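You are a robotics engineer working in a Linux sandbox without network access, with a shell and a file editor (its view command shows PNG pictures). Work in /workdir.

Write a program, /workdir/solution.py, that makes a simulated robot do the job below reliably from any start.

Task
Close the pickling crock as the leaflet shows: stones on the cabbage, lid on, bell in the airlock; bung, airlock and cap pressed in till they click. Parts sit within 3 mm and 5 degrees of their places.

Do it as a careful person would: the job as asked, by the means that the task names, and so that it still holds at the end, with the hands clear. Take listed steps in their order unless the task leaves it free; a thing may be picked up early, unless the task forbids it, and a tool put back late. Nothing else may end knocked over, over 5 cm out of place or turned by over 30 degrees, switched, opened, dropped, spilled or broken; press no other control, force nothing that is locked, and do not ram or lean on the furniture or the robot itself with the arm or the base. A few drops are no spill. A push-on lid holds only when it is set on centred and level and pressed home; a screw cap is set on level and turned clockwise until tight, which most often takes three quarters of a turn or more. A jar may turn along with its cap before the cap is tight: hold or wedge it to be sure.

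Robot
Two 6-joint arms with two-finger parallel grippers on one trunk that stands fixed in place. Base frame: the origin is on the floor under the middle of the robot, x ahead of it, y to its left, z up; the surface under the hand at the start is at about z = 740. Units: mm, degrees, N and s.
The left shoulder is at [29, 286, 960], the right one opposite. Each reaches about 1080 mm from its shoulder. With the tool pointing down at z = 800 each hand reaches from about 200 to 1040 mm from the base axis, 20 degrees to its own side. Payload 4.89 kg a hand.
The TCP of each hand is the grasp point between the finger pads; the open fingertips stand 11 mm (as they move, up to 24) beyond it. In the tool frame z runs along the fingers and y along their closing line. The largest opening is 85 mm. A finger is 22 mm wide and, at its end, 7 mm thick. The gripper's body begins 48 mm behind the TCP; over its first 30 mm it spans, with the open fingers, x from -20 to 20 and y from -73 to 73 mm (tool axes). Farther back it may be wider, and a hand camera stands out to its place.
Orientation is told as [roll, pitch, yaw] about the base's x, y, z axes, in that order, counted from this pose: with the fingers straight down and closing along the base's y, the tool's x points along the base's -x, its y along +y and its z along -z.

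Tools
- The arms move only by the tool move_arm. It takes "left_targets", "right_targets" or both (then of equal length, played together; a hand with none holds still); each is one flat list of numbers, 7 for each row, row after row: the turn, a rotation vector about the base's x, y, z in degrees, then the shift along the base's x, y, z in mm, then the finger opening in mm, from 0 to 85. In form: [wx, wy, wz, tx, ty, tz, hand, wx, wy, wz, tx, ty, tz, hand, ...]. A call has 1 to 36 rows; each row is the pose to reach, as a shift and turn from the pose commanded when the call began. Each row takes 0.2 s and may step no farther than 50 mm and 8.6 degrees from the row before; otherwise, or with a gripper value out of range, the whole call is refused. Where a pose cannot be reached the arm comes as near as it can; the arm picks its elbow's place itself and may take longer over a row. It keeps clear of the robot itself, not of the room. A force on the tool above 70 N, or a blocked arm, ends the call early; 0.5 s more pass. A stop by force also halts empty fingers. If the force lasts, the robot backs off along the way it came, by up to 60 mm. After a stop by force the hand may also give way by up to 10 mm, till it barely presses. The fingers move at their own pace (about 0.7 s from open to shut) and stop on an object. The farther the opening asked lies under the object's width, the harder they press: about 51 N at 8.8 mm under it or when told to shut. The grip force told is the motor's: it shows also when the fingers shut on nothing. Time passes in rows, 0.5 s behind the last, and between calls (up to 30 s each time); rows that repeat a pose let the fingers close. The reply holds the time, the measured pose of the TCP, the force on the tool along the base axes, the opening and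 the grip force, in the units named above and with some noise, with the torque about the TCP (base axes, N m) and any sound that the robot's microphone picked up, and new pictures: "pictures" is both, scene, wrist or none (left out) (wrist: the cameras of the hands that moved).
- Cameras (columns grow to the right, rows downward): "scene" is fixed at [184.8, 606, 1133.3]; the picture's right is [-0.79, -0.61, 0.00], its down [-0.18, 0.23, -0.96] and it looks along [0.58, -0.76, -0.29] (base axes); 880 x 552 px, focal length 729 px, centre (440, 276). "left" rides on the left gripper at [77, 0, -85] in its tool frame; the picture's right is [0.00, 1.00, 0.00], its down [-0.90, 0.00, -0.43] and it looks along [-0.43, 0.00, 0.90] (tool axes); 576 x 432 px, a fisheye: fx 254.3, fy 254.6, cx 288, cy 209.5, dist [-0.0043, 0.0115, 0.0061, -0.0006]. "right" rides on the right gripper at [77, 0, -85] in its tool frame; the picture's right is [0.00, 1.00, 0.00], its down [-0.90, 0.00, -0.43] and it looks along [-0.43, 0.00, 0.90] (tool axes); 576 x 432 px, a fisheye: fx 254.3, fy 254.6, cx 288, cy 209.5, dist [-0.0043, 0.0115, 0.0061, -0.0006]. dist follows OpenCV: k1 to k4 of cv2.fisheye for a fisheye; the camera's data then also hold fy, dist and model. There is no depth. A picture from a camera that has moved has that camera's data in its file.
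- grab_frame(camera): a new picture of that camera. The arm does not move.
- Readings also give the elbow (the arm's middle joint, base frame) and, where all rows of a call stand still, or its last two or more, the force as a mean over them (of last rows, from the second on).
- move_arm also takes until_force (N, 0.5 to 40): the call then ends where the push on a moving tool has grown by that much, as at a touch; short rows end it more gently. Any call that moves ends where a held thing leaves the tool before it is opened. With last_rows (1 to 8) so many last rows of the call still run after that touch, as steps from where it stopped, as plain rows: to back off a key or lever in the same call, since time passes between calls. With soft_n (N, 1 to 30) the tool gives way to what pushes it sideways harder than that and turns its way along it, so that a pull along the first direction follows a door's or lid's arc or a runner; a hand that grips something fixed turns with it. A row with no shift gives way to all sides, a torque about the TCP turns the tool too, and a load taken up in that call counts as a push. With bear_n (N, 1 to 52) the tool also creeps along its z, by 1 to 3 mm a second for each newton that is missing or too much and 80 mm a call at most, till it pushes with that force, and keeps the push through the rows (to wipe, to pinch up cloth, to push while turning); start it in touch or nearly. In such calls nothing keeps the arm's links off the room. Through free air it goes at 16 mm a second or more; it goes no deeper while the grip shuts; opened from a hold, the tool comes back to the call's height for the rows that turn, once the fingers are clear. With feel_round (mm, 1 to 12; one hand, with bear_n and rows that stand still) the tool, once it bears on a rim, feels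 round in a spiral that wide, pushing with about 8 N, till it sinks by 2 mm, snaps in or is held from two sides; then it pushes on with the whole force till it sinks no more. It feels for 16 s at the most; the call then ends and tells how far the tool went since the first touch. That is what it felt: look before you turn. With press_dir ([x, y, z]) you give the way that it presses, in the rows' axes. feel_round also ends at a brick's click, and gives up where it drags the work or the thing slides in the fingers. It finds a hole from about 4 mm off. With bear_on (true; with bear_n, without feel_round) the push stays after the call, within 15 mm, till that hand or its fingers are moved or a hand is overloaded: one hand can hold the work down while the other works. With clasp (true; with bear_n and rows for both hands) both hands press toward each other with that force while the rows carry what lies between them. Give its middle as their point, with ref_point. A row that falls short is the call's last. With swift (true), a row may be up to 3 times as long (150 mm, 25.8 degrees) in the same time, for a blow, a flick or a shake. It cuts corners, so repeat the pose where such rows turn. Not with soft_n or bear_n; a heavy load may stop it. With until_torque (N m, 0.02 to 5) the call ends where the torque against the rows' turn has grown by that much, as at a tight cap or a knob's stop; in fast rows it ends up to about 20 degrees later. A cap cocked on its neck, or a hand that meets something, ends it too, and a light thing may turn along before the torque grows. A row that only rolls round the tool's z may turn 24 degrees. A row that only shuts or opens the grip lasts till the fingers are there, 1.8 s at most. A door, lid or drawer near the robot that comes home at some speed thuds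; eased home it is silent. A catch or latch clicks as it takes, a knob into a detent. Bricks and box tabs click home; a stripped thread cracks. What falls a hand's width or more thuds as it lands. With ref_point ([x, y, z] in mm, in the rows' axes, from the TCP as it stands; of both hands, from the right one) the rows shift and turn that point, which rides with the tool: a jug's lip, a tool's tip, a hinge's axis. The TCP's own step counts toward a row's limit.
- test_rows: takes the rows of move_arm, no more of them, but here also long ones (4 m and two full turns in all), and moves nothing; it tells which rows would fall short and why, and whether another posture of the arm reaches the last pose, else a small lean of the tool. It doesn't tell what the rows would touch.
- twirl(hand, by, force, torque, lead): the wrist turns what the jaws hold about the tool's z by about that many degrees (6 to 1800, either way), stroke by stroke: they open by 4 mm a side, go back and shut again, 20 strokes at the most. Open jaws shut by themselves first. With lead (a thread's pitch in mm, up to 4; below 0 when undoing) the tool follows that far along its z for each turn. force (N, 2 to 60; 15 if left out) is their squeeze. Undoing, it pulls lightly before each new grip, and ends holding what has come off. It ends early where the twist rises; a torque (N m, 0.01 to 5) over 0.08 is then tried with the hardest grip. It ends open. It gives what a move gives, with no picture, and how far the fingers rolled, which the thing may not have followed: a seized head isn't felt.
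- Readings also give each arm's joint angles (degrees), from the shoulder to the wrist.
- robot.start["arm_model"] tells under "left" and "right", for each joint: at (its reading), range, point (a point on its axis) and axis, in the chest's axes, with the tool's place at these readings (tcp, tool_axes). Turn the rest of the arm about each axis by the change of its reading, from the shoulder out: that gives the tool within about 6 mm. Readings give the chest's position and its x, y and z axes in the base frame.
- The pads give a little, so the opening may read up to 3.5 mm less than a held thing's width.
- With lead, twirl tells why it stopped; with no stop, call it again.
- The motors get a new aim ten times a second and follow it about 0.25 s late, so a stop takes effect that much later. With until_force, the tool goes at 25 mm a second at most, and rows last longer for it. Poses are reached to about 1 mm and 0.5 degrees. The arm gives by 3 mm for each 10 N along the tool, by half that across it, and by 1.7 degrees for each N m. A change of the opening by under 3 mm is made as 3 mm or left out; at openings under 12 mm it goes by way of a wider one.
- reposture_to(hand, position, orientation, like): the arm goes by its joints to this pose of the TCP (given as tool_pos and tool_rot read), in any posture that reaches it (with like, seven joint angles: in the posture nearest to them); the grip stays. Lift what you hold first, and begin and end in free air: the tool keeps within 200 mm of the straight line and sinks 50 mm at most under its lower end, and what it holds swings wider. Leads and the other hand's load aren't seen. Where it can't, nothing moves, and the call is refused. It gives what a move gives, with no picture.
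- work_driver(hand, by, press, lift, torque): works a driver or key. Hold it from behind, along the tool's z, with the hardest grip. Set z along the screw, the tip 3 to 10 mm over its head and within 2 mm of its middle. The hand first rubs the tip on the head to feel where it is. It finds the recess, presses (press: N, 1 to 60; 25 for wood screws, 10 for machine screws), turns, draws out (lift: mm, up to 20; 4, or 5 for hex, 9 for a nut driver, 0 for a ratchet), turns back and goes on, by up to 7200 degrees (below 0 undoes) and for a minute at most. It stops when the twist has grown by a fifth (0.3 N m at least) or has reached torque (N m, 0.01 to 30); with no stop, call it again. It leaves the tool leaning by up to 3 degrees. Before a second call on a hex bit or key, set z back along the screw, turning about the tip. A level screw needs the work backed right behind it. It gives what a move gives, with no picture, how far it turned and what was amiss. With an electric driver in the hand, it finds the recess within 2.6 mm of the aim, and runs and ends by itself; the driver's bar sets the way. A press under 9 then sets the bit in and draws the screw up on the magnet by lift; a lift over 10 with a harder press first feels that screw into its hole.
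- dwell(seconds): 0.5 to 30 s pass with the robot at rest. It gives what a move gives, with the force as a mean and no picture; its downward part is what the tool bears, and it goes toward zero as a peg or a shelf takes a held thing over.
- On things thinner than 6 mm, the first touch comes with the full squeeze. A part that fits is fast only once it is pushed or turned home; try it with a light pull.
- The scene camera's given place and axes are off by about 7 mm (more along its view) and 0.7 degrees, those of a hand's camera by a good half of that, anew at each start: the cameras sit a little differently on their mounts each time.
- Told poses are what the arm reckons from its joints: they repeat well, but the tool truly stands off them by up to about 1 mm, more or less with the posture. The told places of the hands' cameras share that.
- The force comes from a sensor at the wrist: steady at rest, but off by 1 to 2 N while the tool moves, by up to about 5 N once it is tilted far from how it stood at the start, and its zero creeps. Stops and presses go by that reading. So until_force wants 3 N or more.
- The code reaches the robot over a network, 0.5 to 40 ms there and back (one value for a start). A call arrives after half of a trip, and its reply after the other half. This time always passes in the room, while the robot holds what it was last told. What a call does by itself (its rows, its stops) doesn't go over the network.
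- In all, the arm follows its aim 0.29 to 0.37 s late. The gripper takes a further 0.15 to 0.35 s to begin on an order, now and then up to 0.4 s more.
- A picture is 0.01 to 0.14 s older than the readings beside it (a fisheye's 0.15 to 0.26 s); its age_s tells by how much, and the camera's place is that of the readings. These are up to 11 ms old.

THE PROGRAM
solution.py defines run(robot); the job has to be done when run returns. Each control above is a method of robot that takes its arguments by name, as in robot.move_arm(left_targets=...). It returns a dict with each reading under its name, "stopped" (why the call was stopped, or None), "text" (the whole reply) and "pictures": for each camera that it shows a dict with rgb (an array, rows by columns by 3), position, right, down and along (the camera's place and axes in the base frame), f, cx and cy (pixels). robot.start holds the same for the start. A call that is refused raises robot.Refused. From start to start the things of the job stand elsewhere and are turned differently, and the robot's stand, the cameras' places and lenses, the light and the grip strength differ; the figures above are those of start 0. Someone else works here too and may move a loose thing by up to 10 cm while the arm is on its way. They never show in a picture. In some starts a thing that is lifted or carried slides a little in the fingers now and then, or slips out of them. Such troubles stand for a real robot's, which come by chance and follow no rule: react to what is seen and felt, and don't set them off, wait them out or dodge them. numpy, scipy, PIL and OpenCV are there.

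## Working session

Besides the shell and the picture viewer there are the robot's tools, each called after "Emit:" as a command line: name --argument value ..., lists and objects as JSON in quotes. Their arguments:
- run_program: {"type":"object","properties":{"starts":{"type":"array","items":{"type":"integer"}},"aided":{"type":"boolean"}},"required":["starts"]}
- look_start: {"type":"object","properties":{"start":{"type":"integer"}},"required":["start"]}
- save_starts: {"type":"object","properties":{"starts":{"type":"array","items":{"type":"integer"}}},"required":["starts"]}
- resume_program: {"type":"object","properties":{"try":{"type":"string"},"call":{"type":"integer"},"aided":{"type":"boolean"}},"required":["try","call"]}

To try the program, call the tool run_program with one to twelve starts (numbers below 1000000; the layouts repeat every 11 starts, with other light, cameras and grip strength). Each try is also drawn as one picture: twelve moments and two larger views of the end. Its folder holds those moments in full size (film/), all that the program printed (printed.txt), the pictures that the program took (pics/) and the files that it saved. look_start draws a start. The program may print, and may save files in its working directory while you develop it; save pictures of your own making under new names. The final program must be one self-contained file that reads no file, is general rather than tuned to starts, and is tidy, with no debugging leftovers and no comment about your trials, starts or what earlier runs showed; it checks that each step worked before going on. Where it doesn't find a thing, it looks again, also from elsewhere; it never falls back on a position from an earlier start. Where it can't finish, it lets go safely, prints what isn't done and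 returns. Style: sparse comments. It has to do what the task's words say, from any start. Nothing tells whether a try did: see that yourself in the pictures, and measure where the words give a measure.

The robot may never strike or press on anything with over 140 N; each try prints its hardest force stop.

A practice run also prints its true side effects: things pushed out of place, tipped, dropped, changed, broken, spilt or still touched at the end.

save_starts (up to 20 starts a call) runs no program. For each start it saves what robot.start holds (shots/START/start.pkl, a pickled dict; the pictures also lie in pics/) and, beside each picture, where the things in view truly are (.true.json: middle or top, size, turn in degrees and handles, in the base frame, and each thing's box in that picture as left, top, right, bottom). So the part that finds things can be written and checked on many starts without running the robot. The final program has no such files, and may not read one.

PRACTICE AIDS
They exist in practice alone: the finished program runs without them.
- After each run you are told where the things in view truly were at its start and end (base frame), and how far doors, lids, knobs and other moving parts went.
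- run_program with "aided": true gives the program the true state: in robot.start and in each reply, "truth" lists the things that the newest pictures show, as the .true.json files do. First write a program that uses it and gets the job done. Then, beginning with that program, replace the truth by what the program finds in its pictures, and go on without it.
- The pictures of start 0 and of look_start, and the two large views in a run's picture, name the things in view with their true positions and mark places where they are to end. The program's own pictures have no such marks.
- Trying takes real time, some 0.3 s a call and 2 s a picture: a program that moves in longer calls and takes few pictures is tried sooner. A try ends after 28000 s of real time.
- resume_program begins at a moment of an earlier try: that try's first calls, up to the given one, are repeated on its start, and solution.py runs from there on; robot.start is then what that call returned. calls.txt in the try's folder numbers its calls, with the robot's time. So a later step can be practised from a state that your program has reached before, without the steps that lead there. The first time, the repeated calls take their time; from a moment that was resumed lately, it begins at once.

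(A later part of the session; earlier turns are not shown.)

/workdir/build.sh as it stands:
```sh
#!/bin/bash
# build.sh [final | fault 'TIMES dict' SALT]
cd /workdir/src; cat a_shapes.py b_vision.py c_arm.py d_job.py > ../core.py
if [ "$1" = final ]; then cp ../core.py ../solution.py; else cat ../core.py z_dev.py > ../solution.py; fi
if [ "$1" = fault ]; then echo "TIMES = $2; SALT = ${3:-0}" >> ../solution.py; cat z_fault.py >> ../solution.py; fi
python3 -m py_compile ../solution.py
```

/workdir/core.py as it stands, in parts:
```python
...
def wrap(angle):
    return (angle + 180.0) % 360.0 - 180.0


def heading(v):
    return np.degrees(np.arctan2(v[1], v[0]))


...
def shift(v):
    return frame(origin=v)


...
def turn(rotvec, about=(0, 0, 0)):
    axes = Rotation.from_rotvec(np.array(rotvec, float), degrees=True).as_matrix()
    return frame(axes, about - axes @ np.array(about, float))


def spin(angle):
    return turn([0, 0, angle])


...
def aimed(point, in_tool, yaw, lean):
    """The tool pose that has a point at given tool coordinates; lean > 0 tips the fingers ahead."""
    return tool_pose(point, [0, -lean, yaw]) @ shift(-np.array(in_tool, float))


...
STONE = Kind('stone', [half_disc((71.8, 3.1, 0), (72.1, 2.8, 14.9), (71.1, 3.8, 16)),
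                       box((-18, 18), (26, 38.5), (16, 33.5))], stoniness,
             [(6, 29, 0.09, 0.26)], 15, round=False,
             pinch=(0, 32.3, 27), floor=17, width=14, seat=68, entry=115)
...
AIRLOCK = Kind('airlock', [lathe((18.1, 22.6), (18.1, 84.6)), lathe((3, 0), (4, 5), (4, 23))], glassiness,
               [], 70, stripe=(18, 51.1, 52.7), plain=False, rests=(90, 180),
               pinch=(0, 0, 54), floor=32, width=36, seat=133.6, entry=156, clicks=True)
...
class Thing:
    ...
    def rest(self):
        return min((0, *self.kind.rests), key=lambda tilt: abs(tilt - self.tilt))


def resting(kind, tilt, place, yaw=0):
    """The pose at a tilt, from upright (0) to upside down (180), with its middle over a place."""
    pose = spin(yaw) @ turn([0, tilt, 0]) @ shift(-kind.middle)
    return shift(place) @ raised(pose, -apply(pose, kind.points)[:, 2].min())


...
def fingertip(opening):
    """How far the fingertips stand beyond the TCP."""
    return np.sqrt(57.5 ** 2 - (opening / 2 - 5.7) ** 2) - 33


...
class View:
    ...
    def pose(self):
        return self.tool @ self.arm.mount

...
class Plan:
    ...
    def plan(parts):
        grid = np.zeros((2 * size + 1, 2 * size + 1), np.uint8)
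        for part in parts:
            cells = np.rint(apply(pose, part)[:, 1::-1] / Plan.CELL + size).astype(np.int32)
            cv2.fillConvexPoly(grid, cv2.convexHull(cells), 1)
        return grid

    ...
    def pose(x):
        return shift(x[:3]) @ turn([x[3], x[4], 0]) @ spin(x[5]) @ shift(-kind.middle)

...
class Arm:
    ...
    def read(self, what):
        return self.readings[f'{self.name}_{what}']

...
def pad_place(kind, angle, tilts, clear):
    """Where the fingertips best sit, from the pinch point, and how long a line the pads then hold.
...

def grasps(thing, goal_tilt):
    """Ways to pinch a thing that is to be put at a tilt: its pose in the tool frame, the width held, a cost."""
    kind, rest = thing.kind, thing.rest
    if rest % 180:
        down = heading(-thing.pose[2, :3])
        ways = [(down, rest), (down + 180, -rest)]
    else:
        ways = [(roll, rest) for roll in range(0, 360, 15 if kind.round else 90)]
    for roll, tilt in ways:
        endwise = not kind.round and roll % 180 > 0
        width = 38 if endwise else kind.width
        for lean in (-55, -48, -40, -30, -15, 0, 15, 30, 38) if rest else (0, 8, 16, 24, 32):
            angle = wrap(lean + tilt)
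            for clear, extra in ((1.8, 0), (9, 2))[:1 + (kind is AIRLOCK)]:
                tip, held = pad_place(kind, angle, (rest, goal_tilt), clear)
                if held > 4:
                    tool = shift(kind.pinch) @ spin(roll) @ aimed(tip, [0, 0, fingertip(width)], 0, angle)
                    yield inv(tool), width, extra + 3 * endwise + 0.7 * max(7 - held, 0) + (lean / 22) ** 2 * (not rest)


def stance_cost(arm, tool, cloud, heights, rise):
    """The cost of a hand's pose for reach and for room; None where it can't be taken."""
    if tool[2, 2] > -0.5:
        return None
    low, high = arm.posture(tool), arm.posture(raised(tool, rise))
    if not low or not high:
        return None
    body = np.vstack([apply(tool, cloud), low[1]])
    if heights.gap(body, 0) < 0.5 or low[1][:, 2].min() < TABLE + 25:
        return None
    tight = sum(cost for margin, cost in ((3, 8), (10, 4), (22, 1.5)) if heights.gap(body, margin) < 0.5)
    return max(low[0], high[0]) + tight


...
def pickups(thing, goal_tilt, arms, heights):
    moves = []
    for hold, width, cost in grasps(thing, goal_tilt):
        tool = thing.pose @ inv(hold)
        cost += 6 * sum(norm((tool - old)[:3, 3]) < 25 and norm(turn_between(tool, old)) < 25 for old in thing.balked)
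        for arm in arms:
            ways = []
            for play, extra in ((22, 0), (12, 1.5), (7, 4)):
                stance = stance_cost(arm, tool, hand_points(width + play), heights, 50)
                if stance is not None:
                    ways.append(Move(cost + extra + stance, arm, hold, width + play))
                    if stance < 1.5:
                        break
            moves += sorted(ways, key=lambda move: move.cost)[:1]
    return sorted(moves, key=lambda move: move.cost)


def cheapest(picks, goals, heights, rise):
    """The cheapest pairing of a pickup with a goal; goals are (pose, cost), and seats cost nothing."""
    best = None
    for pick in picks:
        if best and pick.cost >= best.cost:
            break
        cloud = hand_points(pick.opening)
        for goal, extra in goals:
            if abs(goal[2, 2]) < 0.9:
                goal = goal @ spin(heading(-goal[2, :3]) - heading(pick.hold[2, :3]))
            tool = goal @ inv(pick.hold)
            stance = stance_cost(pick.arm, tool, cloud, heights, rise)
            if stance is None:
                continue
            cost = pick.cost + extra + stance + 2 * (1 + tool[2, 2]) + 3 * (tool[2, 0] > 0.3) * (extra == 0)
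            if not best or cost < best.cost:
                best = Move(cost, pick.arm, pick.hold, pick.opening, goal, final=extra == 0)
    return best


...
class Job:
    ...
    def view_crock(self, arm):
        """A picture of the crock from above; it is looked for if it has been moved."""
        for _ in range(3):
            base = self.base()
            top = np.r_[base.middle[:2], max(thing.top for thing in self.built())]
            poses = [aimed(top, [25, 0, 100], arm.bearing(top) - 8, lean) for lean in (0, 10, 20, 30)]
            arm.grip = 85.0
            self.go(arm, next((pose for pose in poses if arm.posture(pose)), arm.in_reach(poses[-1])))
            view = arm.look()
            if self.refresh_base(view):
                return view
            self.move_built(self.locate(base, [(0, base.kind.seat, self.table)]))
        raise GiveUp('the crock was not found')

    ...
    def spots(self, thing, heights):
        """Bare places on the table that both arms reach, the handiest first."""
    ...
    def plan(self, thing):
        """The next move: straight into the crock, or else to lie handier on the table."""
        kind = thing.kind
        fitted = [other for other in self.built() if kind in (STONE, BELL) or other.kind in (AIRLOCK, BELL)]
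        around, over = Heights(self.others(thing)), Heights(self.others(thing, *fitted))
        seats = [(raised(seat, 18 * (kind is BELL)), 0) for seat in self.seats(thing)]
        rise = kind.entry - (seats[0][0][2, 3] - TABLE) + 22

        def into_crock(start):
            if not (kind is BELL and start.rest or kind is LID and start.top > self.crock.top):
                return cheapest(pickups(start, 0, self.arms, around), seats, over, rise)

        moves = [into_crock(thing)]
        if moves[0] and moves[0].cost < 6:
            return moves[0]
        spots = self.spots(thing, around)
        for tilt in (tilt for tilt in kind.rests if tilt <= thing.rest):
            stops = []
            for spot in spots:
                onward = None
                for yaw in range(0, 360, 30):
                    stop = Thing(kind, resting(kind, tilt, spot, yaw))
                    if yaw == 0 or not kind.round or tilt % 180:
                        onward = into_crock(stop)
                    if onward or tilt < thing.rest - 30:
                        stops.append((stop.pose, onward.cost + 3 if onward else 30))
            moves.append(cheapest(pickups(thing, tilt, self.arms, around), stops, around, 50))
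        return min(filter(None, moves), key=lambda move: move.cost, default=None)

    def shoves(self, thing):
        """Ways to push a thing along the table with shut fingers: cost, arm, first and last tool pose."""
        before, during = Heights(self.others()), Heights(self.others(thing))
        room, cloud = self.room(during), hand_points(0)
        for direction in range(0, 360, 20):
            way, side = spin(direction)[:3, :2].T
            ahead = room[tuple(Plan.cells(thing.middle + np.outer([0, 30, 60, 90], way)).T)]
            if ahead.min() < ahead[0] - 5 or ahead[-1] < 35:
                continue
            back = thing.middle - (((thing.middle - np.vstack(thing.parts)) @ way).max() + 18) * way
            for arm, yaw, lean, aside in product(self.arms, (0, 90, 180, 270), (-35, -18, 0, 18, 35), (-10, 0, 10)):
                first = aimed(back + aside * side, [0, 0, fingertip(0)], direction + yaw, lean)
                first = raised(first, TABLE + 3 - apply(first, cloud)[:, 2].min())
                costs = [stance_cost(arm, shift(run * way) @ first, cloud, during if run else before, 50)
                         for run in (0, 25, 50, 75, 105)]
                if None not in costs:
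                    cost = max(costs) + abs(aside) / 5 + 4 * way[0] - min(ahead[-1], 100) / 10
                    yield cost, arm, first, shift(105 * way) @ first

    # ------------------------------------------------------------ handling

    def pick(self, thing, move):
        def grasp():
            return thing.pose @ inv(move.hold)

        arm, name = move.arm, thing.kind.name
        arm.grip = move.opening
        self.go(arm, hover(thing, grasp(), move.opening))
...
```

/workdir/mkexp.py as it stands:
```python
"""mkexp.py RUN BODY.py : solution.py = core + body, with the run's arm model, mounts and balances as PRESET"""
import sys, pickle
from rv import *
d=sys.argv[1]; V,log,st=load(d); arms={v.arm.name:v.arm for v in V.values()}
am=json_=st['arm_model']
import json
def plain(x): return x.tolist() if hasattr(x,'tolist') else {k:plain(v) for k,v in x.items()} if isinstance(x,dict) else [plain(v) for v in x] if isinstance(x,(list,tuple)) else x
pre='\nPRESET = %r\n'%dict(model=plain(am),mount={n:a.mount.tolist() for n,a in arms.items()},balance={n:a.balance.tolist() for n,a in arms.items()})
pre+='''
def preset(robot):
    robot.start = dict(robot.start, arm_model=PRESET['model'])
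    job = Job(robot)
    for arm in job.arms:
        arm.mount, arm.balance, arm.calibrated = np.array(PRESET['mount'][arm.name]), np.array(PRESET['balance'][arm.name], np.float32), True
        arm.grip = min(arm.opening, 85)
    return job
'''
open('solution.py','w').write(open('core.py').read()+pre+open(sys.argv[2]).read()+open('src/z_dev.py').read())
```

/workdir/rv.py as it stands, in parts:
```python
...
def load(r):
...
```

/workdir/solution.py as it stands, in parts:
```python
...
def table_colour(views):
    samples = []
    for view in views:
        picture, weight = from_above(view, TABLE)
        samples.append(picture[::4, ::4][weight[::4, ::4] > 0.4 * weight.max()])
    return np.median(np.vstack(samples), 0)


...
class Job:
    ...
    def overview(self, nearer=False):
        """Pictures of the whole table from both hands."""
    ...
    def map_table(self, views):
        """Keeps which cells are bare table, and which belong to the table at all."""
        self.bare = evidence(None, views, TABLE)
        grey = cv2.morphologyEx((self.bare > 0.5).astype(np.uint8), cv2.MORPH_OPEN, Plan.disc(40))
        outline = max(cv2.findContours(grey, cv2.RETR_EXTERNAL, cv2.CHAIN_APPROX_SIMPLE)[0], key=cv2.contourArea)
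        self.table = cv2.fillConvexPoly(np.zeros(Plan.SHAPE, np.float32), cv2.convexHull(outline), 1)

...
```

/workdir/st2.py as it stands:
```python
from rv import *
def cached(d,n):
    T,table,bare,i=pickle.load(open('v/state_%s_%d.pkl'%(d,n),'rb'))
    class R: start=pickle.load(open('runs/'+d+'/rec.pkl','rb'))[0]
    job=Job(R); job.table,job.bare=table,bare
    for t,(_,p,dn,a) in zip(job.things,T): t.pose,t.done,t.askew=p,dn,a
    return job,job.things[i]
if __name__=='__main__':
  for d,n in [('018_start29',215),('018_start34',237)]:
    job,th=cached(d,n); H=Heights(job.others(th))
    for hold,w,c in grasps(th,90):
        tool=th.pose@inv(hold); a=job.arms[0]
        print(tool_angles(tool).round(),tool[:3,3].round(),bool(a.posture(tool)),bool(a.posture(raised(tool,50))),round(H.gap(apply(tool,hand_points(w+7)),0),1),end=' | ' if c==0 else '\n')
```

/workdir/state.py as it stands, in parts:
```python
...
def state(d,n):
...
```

```bash
cd /workdir && python3 - <<'E'
p='src/d_job.py'; s=open(p).read()
old=s[s.index("def grasps(thing, goal_tilt):"):s.index("def stance_cost(")]
new='''def grasps(thing, goal_tilt):
    """Ways to pinch a thing that is to be put at a tilt: its pose in the tool frame, the width held, a cost."""
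    kind, rest = thing.kind, thing.rest
    if rest % 180:
        down = heading(-thing.pose[2, :3])
        ways = [(down + back, sway, tilt) for back, tilt in ((0, rest), (180, -rest)) for sway in (0, -14, 14, -26, 26)]
    else:
        ways = [(roll, 0, rest) for roll in range(0, 360, 15 if kind.round else 90)]
    for roll, sway, tilt in ways:
        endwise = not kind.round and roll % 180 > 0
        width = 38 if endwise else kind.width
        dip = (width / 2 + 12) * abs(np.sin(np.radians(sway)))
        for lean in (-55, -48, -40, -30, -15, 0, 15, 30, 38) if rest else (0, 8, 16, 24, 32):
            angle = wrap(lean + tilt)
            for clear, extra in ((1.8, 0), (9, 2))[:1 + (kind is AIRLOCK and not sway)]:
                tip, held = pad_place(kind, angle, (rest, goal_tilt), clear + dip)
                if held > 4:
                    tool = shift(kind.pinch) @ spin(roll + sway) @ aimed(tip, [0, 0, fingertip(width)], 0, angle)
                    awkward = 3 * endwise + abs(sway) / 5 + (lean / 22) ** 2 * (not rest)
                    yield inv(tool), width, extra + awkward + 0.7 * max(7 - held, 0)


def edge_grasps(stone):
    """Ways to pinch an overturned stone by its raised edge."""
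    edge, pitch = (61, 90) if stone.pose[2, 1] > 0 else (13, -90)
    for roll, veer in product((0, 180), (0, -15, 15, -30, 30)):
        tool = shift([0, edge, 8]) @ spin(veer) @ turn([pitch, 0, 0]) @ spin(roll) @ shift([0, 0, -fingertip(16)])
        yield inv(tool), 16, abs(veer) / 10


'''
s=s.replace(old,new)
s=s.replace("    if tool[2, 2] > -0.5:\n","    if tool[2, 2] > -0.4:\n")
s=s.replace("    for hold, width, cost in grasps(thing, goal_tilt):\n","    for hold, width, cost in edge_grasps(thing) if thing.overturned else grasps(thing, goal_tilt):\n")
s=s.replace('''            if abs(goal[2, 2]) < 0.9:
''','''            if abs(goal[2, 2]) < 0.5:
''')
s=s.replace('''        spots = self.spots(thing, around)
        for tilt in (tilt for tilt in kind.rests if tilt <= thing.rest):
''','''        spots = self.spots(thing, around)
        tilts = [tilt for tilt in kind.rests if tilt <= thing.rest]
        for tilt in [36 * np.sign(thing.pose[2, 1])] if thing.overturned else tilts:
''')
s=s.replace("if onward or tilt < thing.rest - 30:","if onward or tilt < thing.tilt - 40:")
s=s.replace('''            if self.refresh''','''            if self.refresh''')
old=s[s.index("        before, during = Heights"):s.index("    # ------------------------------------------------------------ handling")]
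print(old)
open(p,'w').write(s)
p='src/a_shapes.py'; s=open(p).read()
s=s.replace('''        return min((0, *self.kind.rests), key=lambda tilt: abs(tilt - self.tilt))
''','''        return min((0, *self.kind.rests), key=lambda tilt: abs(tilt - self.tilt))

    @property
    def overturned(self):
        return self.kind is STONE and self.tilt > 75
''')
s=s.replace("pose = spin(yaw) @ turn([0, tilt, 0]) @ shift(-kind.middle)","pose = spin(yaw) @ turn([0, tilt, 0] if kind.round else [tilt, 0, 0]) @ shift(-kind.middle)")
open(p,'w').write(s)
E
./build.sh; awk 'length>120' core.py; cat > t8.py <<'E'
from st2 import *
import time
for d,n in [('018_start29',215),('018_start29',231),('018_start34',237),('018_start34',253),('017_start25',266),('018_start32',57),('018_start32',112),('017_start23',55)]:
    job,th=cached(d,n); print(d,n,end=' '); job.plan(th)
E
python3 t8.py
```

```text
        before, during = Heights(self.others()), Heights(self.others(thing))
        room, cloud = self.room(during), hand_points(0)
        for direction in range(0, 360, 20):
            way, side = spin(direction)[:3, :2].T
            ahead = room[tuple(Plan.cells(thing.middle + np.outer([0, 30, 60, 90], way)).T)]
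            if ahead.min() < ahead[0] - 5 or ahead[-1] < 35:
                continue
            back = thing.middle - (((thing.middle - np.vstack(thing.parts)) @ way).max() + 18) * way
            for arm, yaw, lean, aside in product(self.arms, (0, 90, 180, 270), (-35, -18, 0, 18, 35), (-10, 0, 10)):
                first = aimed(back + aside * side, [0, 0, fingertip(0)], direction + yaw, lean)
                first = raised(first, TABLE + 3 - apply(first, cloud)[:, 2].min())
                costs = [stance_cost(arm, shift(run * way) @ first, cloud, during if run else before, 50)
                         for run in (0, 25, 50, 75, 105)]
                if None not in costs:
                    cost = max(costs) + abs(aside) / 5 + 4 * way[0] - min(ahead[-1], 100) / 10
                    yield cost, arm, first, shift(105 * way) @ first


018_start29 215   0   0.0 plan airlock pick [-26.0, 0.0, 47.0] left RELAY cost 13.2 open 48 place [564.0, 118.0, 778.0] [0.0, 0.0, -30.0] (5.7s)
018_start29 231   0   0.0 plan NO PLAN (4.9s)
018_start34 237   0   0.0 plan airlock pick [-26.0, 0.0, 64.0] left RELAY cost 12.6 open 48 place [535.0, 104.0, 778.0] [0.0, 0.0, 0.0] (5.0s)
018_start34 253   0   0.0 plan NO PLAN (4.9s)
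017_start25 266   0   0.0 plan NO PLAN 
018_start32 57   0   0.0 plan NO PLAN 
018_start32 112   0   0.0 plan stone pick [-52.0, -0.0, 65.0] left RELAY cost 6.3 open 38 place [486.0, -144.0, 795.0] [54.0, 0.0, -120.0] 
017_start23 55   0   0.0 plan stone pick [-62.0, 1.0, 160.0] right RELAY cost 10.5 open 38 place [495.0, 271.0, 795.0] [54.0, -0.0, -60.0] 
```

```bash
cd /workdir && cat > mkres.py <<'E'
"""mkres.py RUN CALL [FAULT]: solution.py that goes on from the job's state at that call (an examine) of a run"""
import sys, subprocess, io, contextlib
from state import *
d,n=sys.argv[1],int(sys.argv[2])
with contextlib.redirect_stdout(io.StringIO()): job,th=state(d,n)
body='''
STATE = %r
def _survey(job):
    for arm in job.arms:
        arm.mount, arm.balance, arm.calibrated = np.array(PRESET['mount'][arm.name]), np.array(PRESET['balance'][arm.name], np.float32), True
    for t, (p, d, a) in zip(job.things, STATE):
        t.pose, t.done, t.askew = None if p is None else np.array(p), d, a
    views = job.overview()
    for arm in job.arms: arm.grey = table_colour([v for v in views if v.arm is arm]).mean()
    job.map_table(views)
Job.survey = _survey
_run0 = run
def run(robot):
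    robot.start = dict(robot.start, arm_model=PRESET['model'])
    _run0(robot)
'''%[(None if t.pose is None else t.pose.round(4).tolist(),t.done,t.askew) for t in job.things]
open('v/body.py','w').write(body)
subprocess.run(['python3','mkexp.py','runs/'+d,'v/body.py'])
E
./build.sh; python3 mkres.py 018_start32 112; tail -c 300 solution.py | head -3; grep -c . solution.py
```

```text
n('log.txt', 'w').write(buf.getvalue())
            print('\n'.join(l for l in buf.getvalue().split('\n') if l and (not l[:3].strip().isdigit() or '!!' in l and 'snap' not in l)))
        if type(robot).__name__ != 'Replay': _pk.dump((dict(robot.start, pictures={}), rec.log), open('rec.pkl', 'wb'))
1399
```

Emit:
resume_program --try "018_start32" --call 112 --aided true

```text
start 32: the program ran to its end; ended at 609 s after 218 calls; force stops 0; side effects: none; picture: runs/019_start32/film.png
truly, at the start (base frame, mm): pickling crock middle [822.0, -129.0, 797.0], turned -75.0 degrees; pickling stone middle [617.0, 87.0, 757.0], turned -98.0 degrees; pickling stone middle [758.0, 95.0, 757.0], turned -131.0 degrees; oak lid middle [895.0, -362.0, 759.0], turned 99.0 degrees; float bell middle [904.0, -527.0, 766.0], turned -11.0 degrees; bored bung middle [641.0, -101.0, 752.0], turned -60.0 degrees; airlock middle [886.0, 52.0, 758.0], turned 56.0 degrees; airlock cap middle [637.0, -395.0, 746.0], turned 173.0 degrees
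truly, at the end (base frame, mm): pickling crock middle [822.0, -128.0, 797.0], turned -75.0 degrees; oak lid middle [822.0, -129.0, 866.0], turned 123.0 degrees; float bell middle [823.0, -129.0, 926.0], turned 21.0 degrees; bored bung middle [822.0, -129.0, 884.0], turned -57.0 degrees; airlock middle [822.0, -129.0, 916.0], turned 165.0 degrees; airlock cap middle [822.0, -129.0, 956.0], turned -157.0 degrees
Trying again: the stone did not stay where it was put.
 71 376.7    !! stopped in row 13 (right hand): the held thing left the tool; the commanded pose is now the measured one []
Trying again: the right arm stopped in row 13 (right hand): the held thing left the tool; the commanded pose is now the measured one.
The crock is closed.
```

```bash
cd /workdir; ./lg 019_start32 "plan stone" 0 22; ./build.sh; python3 mkres.py 017_start23 55
```

```text
13 269.3 plan stone pick [-52.0, -0.0, 65.0] left RELAY cost 6.3 open 38 place [486.0, -144.0, 795.0] [54.0, 0.0, -120.0]
16 277.4 r stone [776.5, 74.0, 761.9] t142.7 err [1.5, -0.0, 0.9] T142 dyaw 0.1 q[0.86]
18 281.9 r stone [774.6, 73.2, 760.9] t141.9 err [-0.4, -0.8, -0.1] T142 dyaw 1.6 q[0.74]
20 284.9 pick w16.0 f50 F[ 1.4 1.4 -0.5]
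23 294.0 ch stone [523.7, -166.2, 798.4] t36.1 err [-0.3, -0.2, 0.4] T37 dyaw -1.8 q[0.82, 0.87] w16.0
25 297.3 lower True F[ 2.4 1.1 -1.7] foot-seat -67.7
28 300.7 refresh False stone [523.8, -166.2, 773.7] t36.0 err [11.8, -5.2, 16.7] T0 dyaw -2.0 q[0.38]
Trying again: the stone did not stay where it was put.
32 311.1 r crock [822.1, -128.1, 797.0] t0.0 err [0.1, 0.9, 0.0] T0 q[1.0]
38 319.9 examine at [ 524. -166.]: stone [512.8, -160.5, 756.7] t0.0 err [0.8, 0.5, -0.3] T0 dyaw -0.3 q0.95 (3.8s)
38 319.9 plan stone pick [-0.0, -0.0, 62.0] right final cost 0.3 open 36 place [814.0, -97.0, 851.0] [0.0, 0.0, 15.0]
40 325.8 r stone [512.8, -160.3, 756.7] t0.0 err [0.8, 0.7, -0.3] T0 dyaw -0.4 q[0.98]
42 327.9 r stone [512.8, -160.0, 756.7] t0.0 err [0.8, 1.0, -0.3] T0 dyaw -0.1 q[1.0]
43 329.7 pick w14.0 f49 F[-0.4 -0.2 -0.1]
45 333.3 ch stone [811.8, -92.0, 878.7] t0.4 err [-0.2, 0.0, -0.3] T0 dyaw -0.2 q[0.98, 1.0] w14.0
45 333.3 r crock [821.8, -127.9, 797.0] t0.0 err [-0.2, 1.1, 0.0] T0 q[1.0]
46 338.5 lower True F[-0.5 0.2 -1.7] foot-seat -0.1
50 343.4 r crock [821.7, -128.0, 797.0] t0.0 err [-0.3, 1.0, 0.0] T0 q[1.0]
50 343.4 seen_in_seat True stone [812.1, -92.4, 824.8] t0.0 err [-0.9, -0.4, -0.2] T0 dyaw 0.1 q[0.87]
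50 343.4 inspect True off [ 0.2 -0.5 0. ]
50 343.4 plan stone pick [0.0, 0.0, 79.0] right final cost 0.3 open 36 place [830.0, -159.0, 851.0] [0.0, 0.0, 15.0]
52 346.7 r stone [617.4, 88.2, 756.8] t0.0 err [0.4, 1.2, -0.2] T0 dyaw 0.1 q[0.93]
55 349.9 r stone [617.4, 87.8, 756.8] t0.0 err [0.4, 0.8, -0.2] T0 dyaw -0.0 q[0.84]
```

Emit:
resume_program --try "017_start23" --call 55 --aided true

```text
start 23: the program ran to its end; ended at 402 s after 165 calls; force stops 0; side effects: none; picture: runs/020_start23/film.png
truly, at the start (base frame, mm): pickling crock middle [545.0, -83.0, 797.0], turned -55.0 degrees; pickling stone middle [649.0, 189.0, 757.0], turned 100.0 degrees; pickling stone middle [863.0, -26.0, 757.0], turned 167.0 degrees; oak lid middle [804.0, -285.0, 759.0], turned 175.0 degrees; float bell middle [892.0, -118.0, 766.0], turned 81.0 degrees; bored bung middle [667.0, -320.0, 752.0], turned 177.0 degrees; airlock middle [878.0, 315.0, 758.0], turned 97.0 degrees; airlock cap middle [952.0, -449.0, 746.0], turned -131.0 degrees; airlock holder middle [790.0, 300.0, 754.0], turned -90.0 degrees
truly, at the end (base frame, mm): pickling crock middle [544.0, -83.0, 797.0], turned -55.0 degrees; oak lid middle [543.0, -83.0, 866.0], turned -166.0 degrees; float bell middle [543.0, -83.0, 926.0], turned 81.0 degrees; bored bung middle [543.0, -83.0, 884.0], turned -166.0 degrees; airlock middle [543.0, -83.0, 916.0], turned 150.0 degrees; airlock cap middle [543.0, -83.0, 956.0], turned -99.0 degrees
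 16 137.9    !!  ['right hand out of reach, approached as far as the arm can: row 1 (row 1: joint 6 at its end (1 is at the shoulder); short by 33.0 mm and 2.0 degrees)']
 18 138.9    !!  ['right hand out of reach, approached as far as the arm can: row 1 (row 1: joint 6 at its end (1 is at the shoulder); short by 7.0 mm and 1.0 degrees)']
Trying again: the stone did not stay where it was put.
The crock is closed.
```

```bash
cd /workdir && ./lg 020_start23 "plan stone" 0 12; python3 - <<'E'
import pickle,numpy as np
from solution import *
st,log=pickle.load(open('runs/020_start23/rec.pkl','rb'))
am=pickle.load(open('shots/0/start.pkl','rb'))['arm_model']['right']
print(am['range'],am['at'])
for i in (15,16,17,18,19,20,21,23): 
    r=log[i-1][2]
    if 'right_tool_pos' in r: print(i,log[i-1][0],r['right_tool_pos'],r['right_tool_rot'],r['right_joint angles'])
E
```

```text
14 129.1 plan stone pick [-62.0, 1.0, 160.0] right RELAY cost 10.2 open 38 place [804.0, -1.0, 795.0] [54.0, 0.0, 0.0]
16 137.9 !! ['right hand out of reach, approached as far as the arm can: row 1 (row 1: joint 6 at its end (1 is at the shoulder); short by 33.0 mm and 2.0 degrees)']
17 137.9 r stone [704.4, -104.8, 754.6] t152.7 err [-0.6, 6.2, -1.4] T152 dyaw 2.6 q[0.79]
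18 138.9 !! ['right hand out of reach, approached as far as the arm can: row 1 (row 1: joint 6 at its end (1 is at the shoulder); short by 7.0 mm and 1.0 degrees)']
21 147.9 r stone [703.4, -103.8, 753.8] t153.1 err [-1.6, 7.2, -2.2] T152 dyaw 4.3 q[0.82]
23 150.9 pick w15.9 f55 F[2. 0.9 3. ]
26 160.1 ch stone [802.3, 42.3, 799.9] t36.0 err [2.3, 3.3, -3.1] T35 dyaw -1.8 q[0.77, 0.95] w15.9
28 164.8 lower True F[ 1.9 0.6 -0.7] foot-seat -28.5
31 168.4 refresh False stone [803.8, 43.8, 773.7] t36.0 err [2.8, 14.8, 16.7] T0 dyaw 0.0 q[0.04]
Trying again: the stone did not stay where it was put.
34 173.2 r crock [544.6, -82.5, 797.0] t0.0 err [0.6, 0.5, 0.0] T0 q[0.99]
41 186.6 examine at [804. 44.]: stone [800.3, 28.8, 756.7] t0.0 err [-0.7, -0.2, -0.3] T0 dyaw 0.0 q0.98 (4.5s)
41 186.6 plan stone pick [-0.0, 0.0, 0.0] left final cost 0.0 open 36 place [561.0, -55.0, 851.0] [0.0, 0.0, -30.0]
[[-170.0, 170.0], [-95.0, 112.0], [0.0, 0.0], [2.0, 164.0], [-66.0, 273.0], [-170.0, 170.0], [-175.0, 175.0]] [-2.01, 2.43, 0.0, 91.51, 94.07, 90.02, -2.0]
15 move_arm [624.5, -263.6, 868.0] [-60.8, 0.0, 156.5] [-20.6, 28.3, 0.0, 127.4, 161.0, 29.4, -174.0]
16 move_arm [614.7, -263.7, 868.2] [-60.7, 0.0, 156.5] [-21.0, 27.3, 0.0, 129.0, 160.7, 29.4, -174.9]
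18 move_arm [623.4, -260.5, 863.7] [-60.7, 0.0, 157.6] [-20.3, 28.7, 0.0, 127.0, 159.5, 29.3, -175.7]
19 move_arm [688.3, -149.0, 789.2] [-62.8, -0.6, 162.0] [-7.0, 49.7, 0.0, 110.5, 180.1, 29.0, -157.0]
20 move_arm [693.5, -142.7, 785.3] [-62.9, -1.1, 162.5] [-6.4, 50.7, 0.0, 109.0, 179.3, 29.0, -156.6]
23 move_arm [692.7, -142.5, 783.7] [-63.0, -1.7, 164.6] [-6.5, 50.3, 0.0, 108.2, 173.8, 28.1, -160.8]
```

```bash
cd /workdir && ./build.sh; python3 mkres.py 018_start34 237
```

```text
(no output)
```

Emit:
resume_program --try "018_start34" --call 237 --aided true

```text
start 34: the program ran to its end; ended at 605 s after 77 calls; force stops 0; side effects: none; picture: runs/021_start34/film.png
truly, at the start (base frame, mm): pickling crock middle [545.0, -83.0, 797.0], turned -55.0 degrees; pickling stone middle [649.0, 189.0, 757.0], turned 100.0 degrees; pickling stone middle [863.0, -26.0, 757.0], turned 167.0 degrees; oak lid middle [804.0, -285.0, 759.0], turned 175.0 degrees; float bell middle [892.0, -118.0, 766.0], turned 81.0 degrees; bored bung middle [667.0, -320.0, 752.0], turned 177.0 degrees; airlock middle [878.0, 315.0, 758.0], turned 97.0 degrees; airlock cap middle [952.0, -449.0, 746.0], turned -131.0 degrees; airlock holder middle [790.0, 300.0, 754.0], turned -90.0 degrees
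truly, at the end (base frame, mm): pickling crock middle [545.0, -83.0, 797.0], turned -55.0 degrees; oak lid middle [545.0, -83.0, 866.0], turned -166.0 degrees; float bell middle [545.0, -83.0, 926.0], turned 81.0 degrees; bored bung middle [545.0, -83.0, 884.0], turned -46.0 degrees; airlock middle [545.0, -83.0, 916.0], turned -140.0 degrees; airlock cap middle [545.0, -83.0, 956.0], turned -101.0 degrees
The crock is closed.
```

```bash
cd /workdir && ./build.sh; python3 mkres.py 018_start29 215
```

```text
(no output)
```

Emit:
resume_program --try "018_start29" --call 215 --aided true

```text
start 29: the program ran to its end; ended at 659 s after 120 calls; force stops 0; side effects: none; picture: runs/022_start29/film.png
truly, at the start (base frame, mm): pickling crock middle [840.0, -97.0, 797.0], turned 86.0 degrees; pickling stone middle [898.0, 94.0, 757.0], turned 162.0 degrees; pickling stone middle [704.0, 121.0, 757.0], turned -104.0 degrees; oak lid middle [837.0, -298.0, 759.0], turned -89.0 degrees; float bell middle [707.0, -431.0, 766.0], turned 62.0 degrees; bored bung middle [639.0, -17.0, 752.0], turned 155.0 degrees; airlock middle [805.0, 399.0, 758.0], turned 163.0 degrees; airlock cap middle [778.0, -558.0, 746.0], turned 1.0 degrees; airlock holder middle [788.0, 285.0, 754.0], turned -114.0 degrees
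truly, at the end (base frame, mm): pickling crock middle [840.0, -97.0, 797.0], turned 86.0 degrees; oak lid middle [839.0, -97.0, 866.0], turned -50.0 degrees; float bell middle [840.0, -96.0, 926.0], turned 93.0 degrees; bored bung middle [839.0, -97.0, 884.0], turned 174.0 degrees; airlock middle [839.0, -97.0, 916.0], turned 38.0 degrees; airlock cap middle [839.0, -97.0, 956.0], turned 29.0 degrees
 20 460.0    !! stopped in row 5 (left hand): the held thing left the tool; the commanded pose is now the measured one []
Trying again: the left arm stopped in row 5 (left hand): the held thing left the tool; the commanded pose is now the measured one.
 39 513.2    !!  ['left hand out of reach, approached as far as the arm can: row 8 (row 8: joint 3 at its end (1 is at the shoulder); short by 22.0 mm and 0.0 degrees)']
 41 514.3    !!  ['left hand out of reach, approached as far as the arm can: row 2 (row 2: joint 3 at its end (1 is at the shoulder); short by 12.0 mm and 1.0 degrees)']
 45 523.3    !! stopped in row 15 (left hand): the held thing left the tool; the commanded pose is now the measured one []
Trying again: the left arm stopped in row 15 (left hand): the held thing left the tool; the commanded pose is now the measured one.
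The crock is closed.
```

```bash
cd /workdir && ./build.sh; python3 mkres.py 018_start32 57
```

```text
(no output)
```

Emit:
resume_program --try "018_start32" --call 57 --aided true

```text
start 32: the program ran to its end; ended at 572 s after 244 calls; force stops 0; side effects: none; picture: runs/023_start32/film.png
truly, at the start (base frame, mm): pickling crock middle [822.0, -129.0, 797.0], turned -75.0 degrees; pickling stone middle [617.0, 87.0, 757.0], turned -98.0 degrees; pickling stone middle [758.0, 95.0, 757.0], turned -131.0 degrees; oak lid middle [895.0, -362.0, 759.0], turned 99.0 degrees; float bell middle [904.0, -527.0, 766.0], turned -11.0 degrees; bored bung middle [641.0, -101.0, 752.0], turned -60.0 degrees; airlock middle [886.0, 52.0, 758.0], turned 56.0 degrees; airlock cap middle [637.0, -395.0, 746.0], turned 173.0 degrees
truly, at the end (base frame, mm): pickling crock middle [822.0, -128.0, 797.0], turned -75.0 degrees; oak lid middle [823.0, -129.0, 866.0], turned 123.0 degrees; float bell middle [823.0, -129.0, 926.0], turned 22.0 degrees; bored bung middle [823.0, -129.0, 884.0], turned -57.0 degrees; airlock middle [823.0, -129.0, 916.0], turned 165.0 degrees; airlock cap middle [823.0, -129.0, 956.0], turned -157.0 degrees
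Trying again: the stone had to be pushed clear.
Trying again: the stone had to be pushed clear.
Trying again: the stone is not where it was.
Trying again: the stone did not stay where it was put.
122 368.4    !! stopped in row 13 (right hand): the held thing left the tool; the commanded pose is now the measured one []
Trying again: the right arm stopped in row 13 (right hand): the held thing left the tool; the commanded pose is now the measured one.
The crock is closed.
```

```bash
cd /workdir; ./lg 022_start29 "plan airlock" 0 34; echo; ./lg 021_start34 "plan airlock" 0 10
```

```text
13 438.6 plan airlock pick [-26.0, 0.0, 47.0] left RELAY cost 13.4 open 48 place [565.0, 74.0, 778.0] [-0.0, 0.0, -0.0] (7.4s)
16 453.4 r airlock [997.4, 108.6, 758.1] t90.0 err [0.4, 0.6, 0.1] T90 q[0.94]
18 456.7 r airlock [997.0, 108.7, 758.1] t90.0 err [0.0, 0.7, 0.1] T90 q[0.97]
19 458.6 pick w35.6 f45 F[0.9 2.1 0.8]
20 460.0 !! stopped in row 5 (left hand): the held thing left the tool; the commanded pose is now the measured one []
Trying again: the left arm stopped in row 5 (left hand): the held thing left the tool; the commanded pose is now the measured one.
25 471.3 r lid [839.7, -97.3, 866.0] t0.0 err [-0.3, -0.3, 0.0] T0 q[1.0]
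25 471.3 seen_in_seat False airlock [987.6, 108.0, 842.2] t89.7 err [175.6, -106.0, 84.2] T90 q[0.27]
32 485.2 examine at [988. 108.]: airlock [811.4, 213.8, 758.1] t90.0 err [-0.6, -0.2, 0.1] T90 q0.42 (6.0s)
38 501.8 examine at [811. 214.]: airlock [812.1, 213.6, 758.1] t90.0 err [0.1, -0.4, 0.1] T90 q0.84 (3.8s)
38 501.8 plan airlock pick [26.0, 0.0, 60.0] left RELAY cost 11.6 open 58 place [594.0, 38.0, 778.0] [0.0, 0.0, -30.0] (5.4s)
39 513.2 !! ['left hand out of reach, approached as far as the arm can: row 8 (row 8: joint 3 at its end (1 is at the shoulder); short by 22.0 mm and 0.0 degrees)']
40 513.2 r airlock [811.8, 214.0, 758.1] t90.0 err [-0.2, -0.0, 0.1] T90 q[0.84]
41 514.3 !! ['left hand out of reach, approached as far as the arm can: row 2 (row 2: joint 3 at its end (1 is at the shoulder); short by 12.0 mm and 1.0 degrees)']
43 518.0 r airlock [812.0, 214.3, 758.1] t90.0 err [-0.0, 0.3, 0.1] T90 q[0.94]
44 519.9 pick w34.8 f46 F[-2.2 -2.2 7.1]
45 523.3 !! stopped in row 15 (left hand): the held thing left the tool; the commanded pose is now the measured one []
Trying again: the left arm stopped in row 15 (left hand): the held thing left the tool; the commanded pose is now the measured one.
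50 534.0 r lid [839.6, -97.2, 866.0] t0.0 err [-0.4, -0.2, 0.0] T0 q[1.0]
50 534.0 seen_in_seat False airlock [627.0, 77.2, 799.1] t90.0 err [-59.0, -71.8, 41.1] T90 q[0.3]
57 548.1 examine at [627. 77.]: airlock [686.8, 148.9, 758.1] t90.0 err [0.8, -0.1, 0.1] T90 q0.91 (4.5s)
63 562.9 examine at [687. 149.]: airlock [686.7, 148.7, 758.1] t90.0 err [0.7, -0.3, 0.1] T90 q0.82 (4.3s)
63 562.9 plan airlock pick [0.0, 40.0, 7.0] left final cost 0.8 open 58 place [831.0, -92.0, 936.0] [-0.0, -50.0, -30.0]
65 570.1 r airlock [687.0, 148.8, 758.1] t90.0 err [1.0, -0.2, 0.1] T90 q[0.73]
67 573.0 r airlock [687.1, 148.9, 758.1] t90.0 err [1.1, -0.1, 0.1] T90 q[0.83]
68 574.9 pick w36.1 f46 F[-1.7 -2.3 -0.2]
70 579.4 ch airlock [839.2, -97.1, 944.8] t0.2 err [0.2, -0.1, 0.8] T0 q[0.93, 0.94] w35.6
70 579.4 r lid [839.3, -96.8, 866.0] t0.0 err [-0.7, 0.2, 0.0] T0 q[0.89]
71 583.2 lower True F[1.5 3.7 2.5] foot-seat 2.4
79 593.3 !! ['heard: snap']
81 595.8 press True F[2.1 3.8 4.1] z936.9
85 600.4 r lid [838.9, -97.0, 866.0] t0.0 err [-0.1, 0.0, 0.0] T0 q[0.83]
85 600.4 seen_in_seat True airlock [839.6, -97.4, 915.9] t0.0 err [0.6, -0.4, -0.1] T0 q[0.84]
85 600.4 inspect True off [ 0.7 -0.4 0. ]
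85 600.4 plan bell pick [0.0, -8.0, -15.0] right final cost 0.2 open 46 place [841.0, -96.0, 984.0] [-0.0, -8.0, 15.0]

13 485.0 plan airlock pick [-26.0, 0.0, 64.0] left RELAY cost 12.6 open 48 place [574.0, 128.0, 778.0] [0.0, 0.0, -30.0] (6.2s)
16 498.9 r airlock [999.7, 116.9, 758.1] t90.0 err [0.7, 0.9, 0.1] T90 q[0.92]
18 502.2 r airlock [999.1, 116.9, 758.1] t90.0 err [0.1, 0.9, 0.1] T90 q[0.95]
19 504.0 pick w35.1 f48 F[ 1.3 -0.1 -0.1]
21 509.6 ch airlock [563.3, 132.7, 783.6] t88.7 err [0.3, -0.3, 0.6] T88 q[0.87, 0.98] w34.9
23 513.6 lower True F[ 1.3 -0.3 0.8] foot-seat -115.3
26 516.6 r airlock [562.9, 131.0, 758.1] t90.0 err [0.9, -0.0, 0.1] T90 q[0.99]
26 516.6 plan airlock pick [0.0, 55.0, -30.0] left final cost 0.4 open 58 place [539.0, -77.0, 939.0] [0.0, -35.0, -41.0]
28 520.0 r airlock [562.3, 131.5, 758.1] t90.0 err [0.3, 0.5, 0.1] T90 q[0.77]
30 522.9 r airlock [562.3, 131.3, 758.1] t90.0 err [0.3, 0.3, 0.1] T90 q[0.92]
31 525.1 pick w35.6 f47 F[-1.2 1.3 1.7]
```

```bash
cd /workdir && sed -i 's/for sway in (0, -14, 14, -26, 26)/for sway in (0, -12, 12, -22, 22)/; s/awkward = 3 \* endwise + abs(sway) \/ 5 +/awkward = 3 * endwise + (sway \/ 8) ** 2 +/; s/dip = (width \/ 2 + 12)/dip = (width \/ 2 + 11)/' src/d_job.py && ./build.sh && python3 t8.py | head -3 && ./build.sh fault "dict(stone=1,lid=1,bung=1,airlock=1,bell=1,cap=1)" 2
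```

```text
018_start29 215   0   0.0 plan airlock pick [-14.0, -29.0, 54.0] left RELAY cost 14.1 open 58 place [558.0, 121.0, 774.0] [0.0, -30.0, -30.0] (7.5s)
018_start29 231   0   0.0 plan NO PLAN (6.3s)
018_start34 237   0   0.0 plan airlock pick [-23.0, 14.0, 58.0] left RELAY cost 15.6 open 58 place [538.0, 104.0, 778.0] [0.0, 15.0, 0.0] (6.5s)
```

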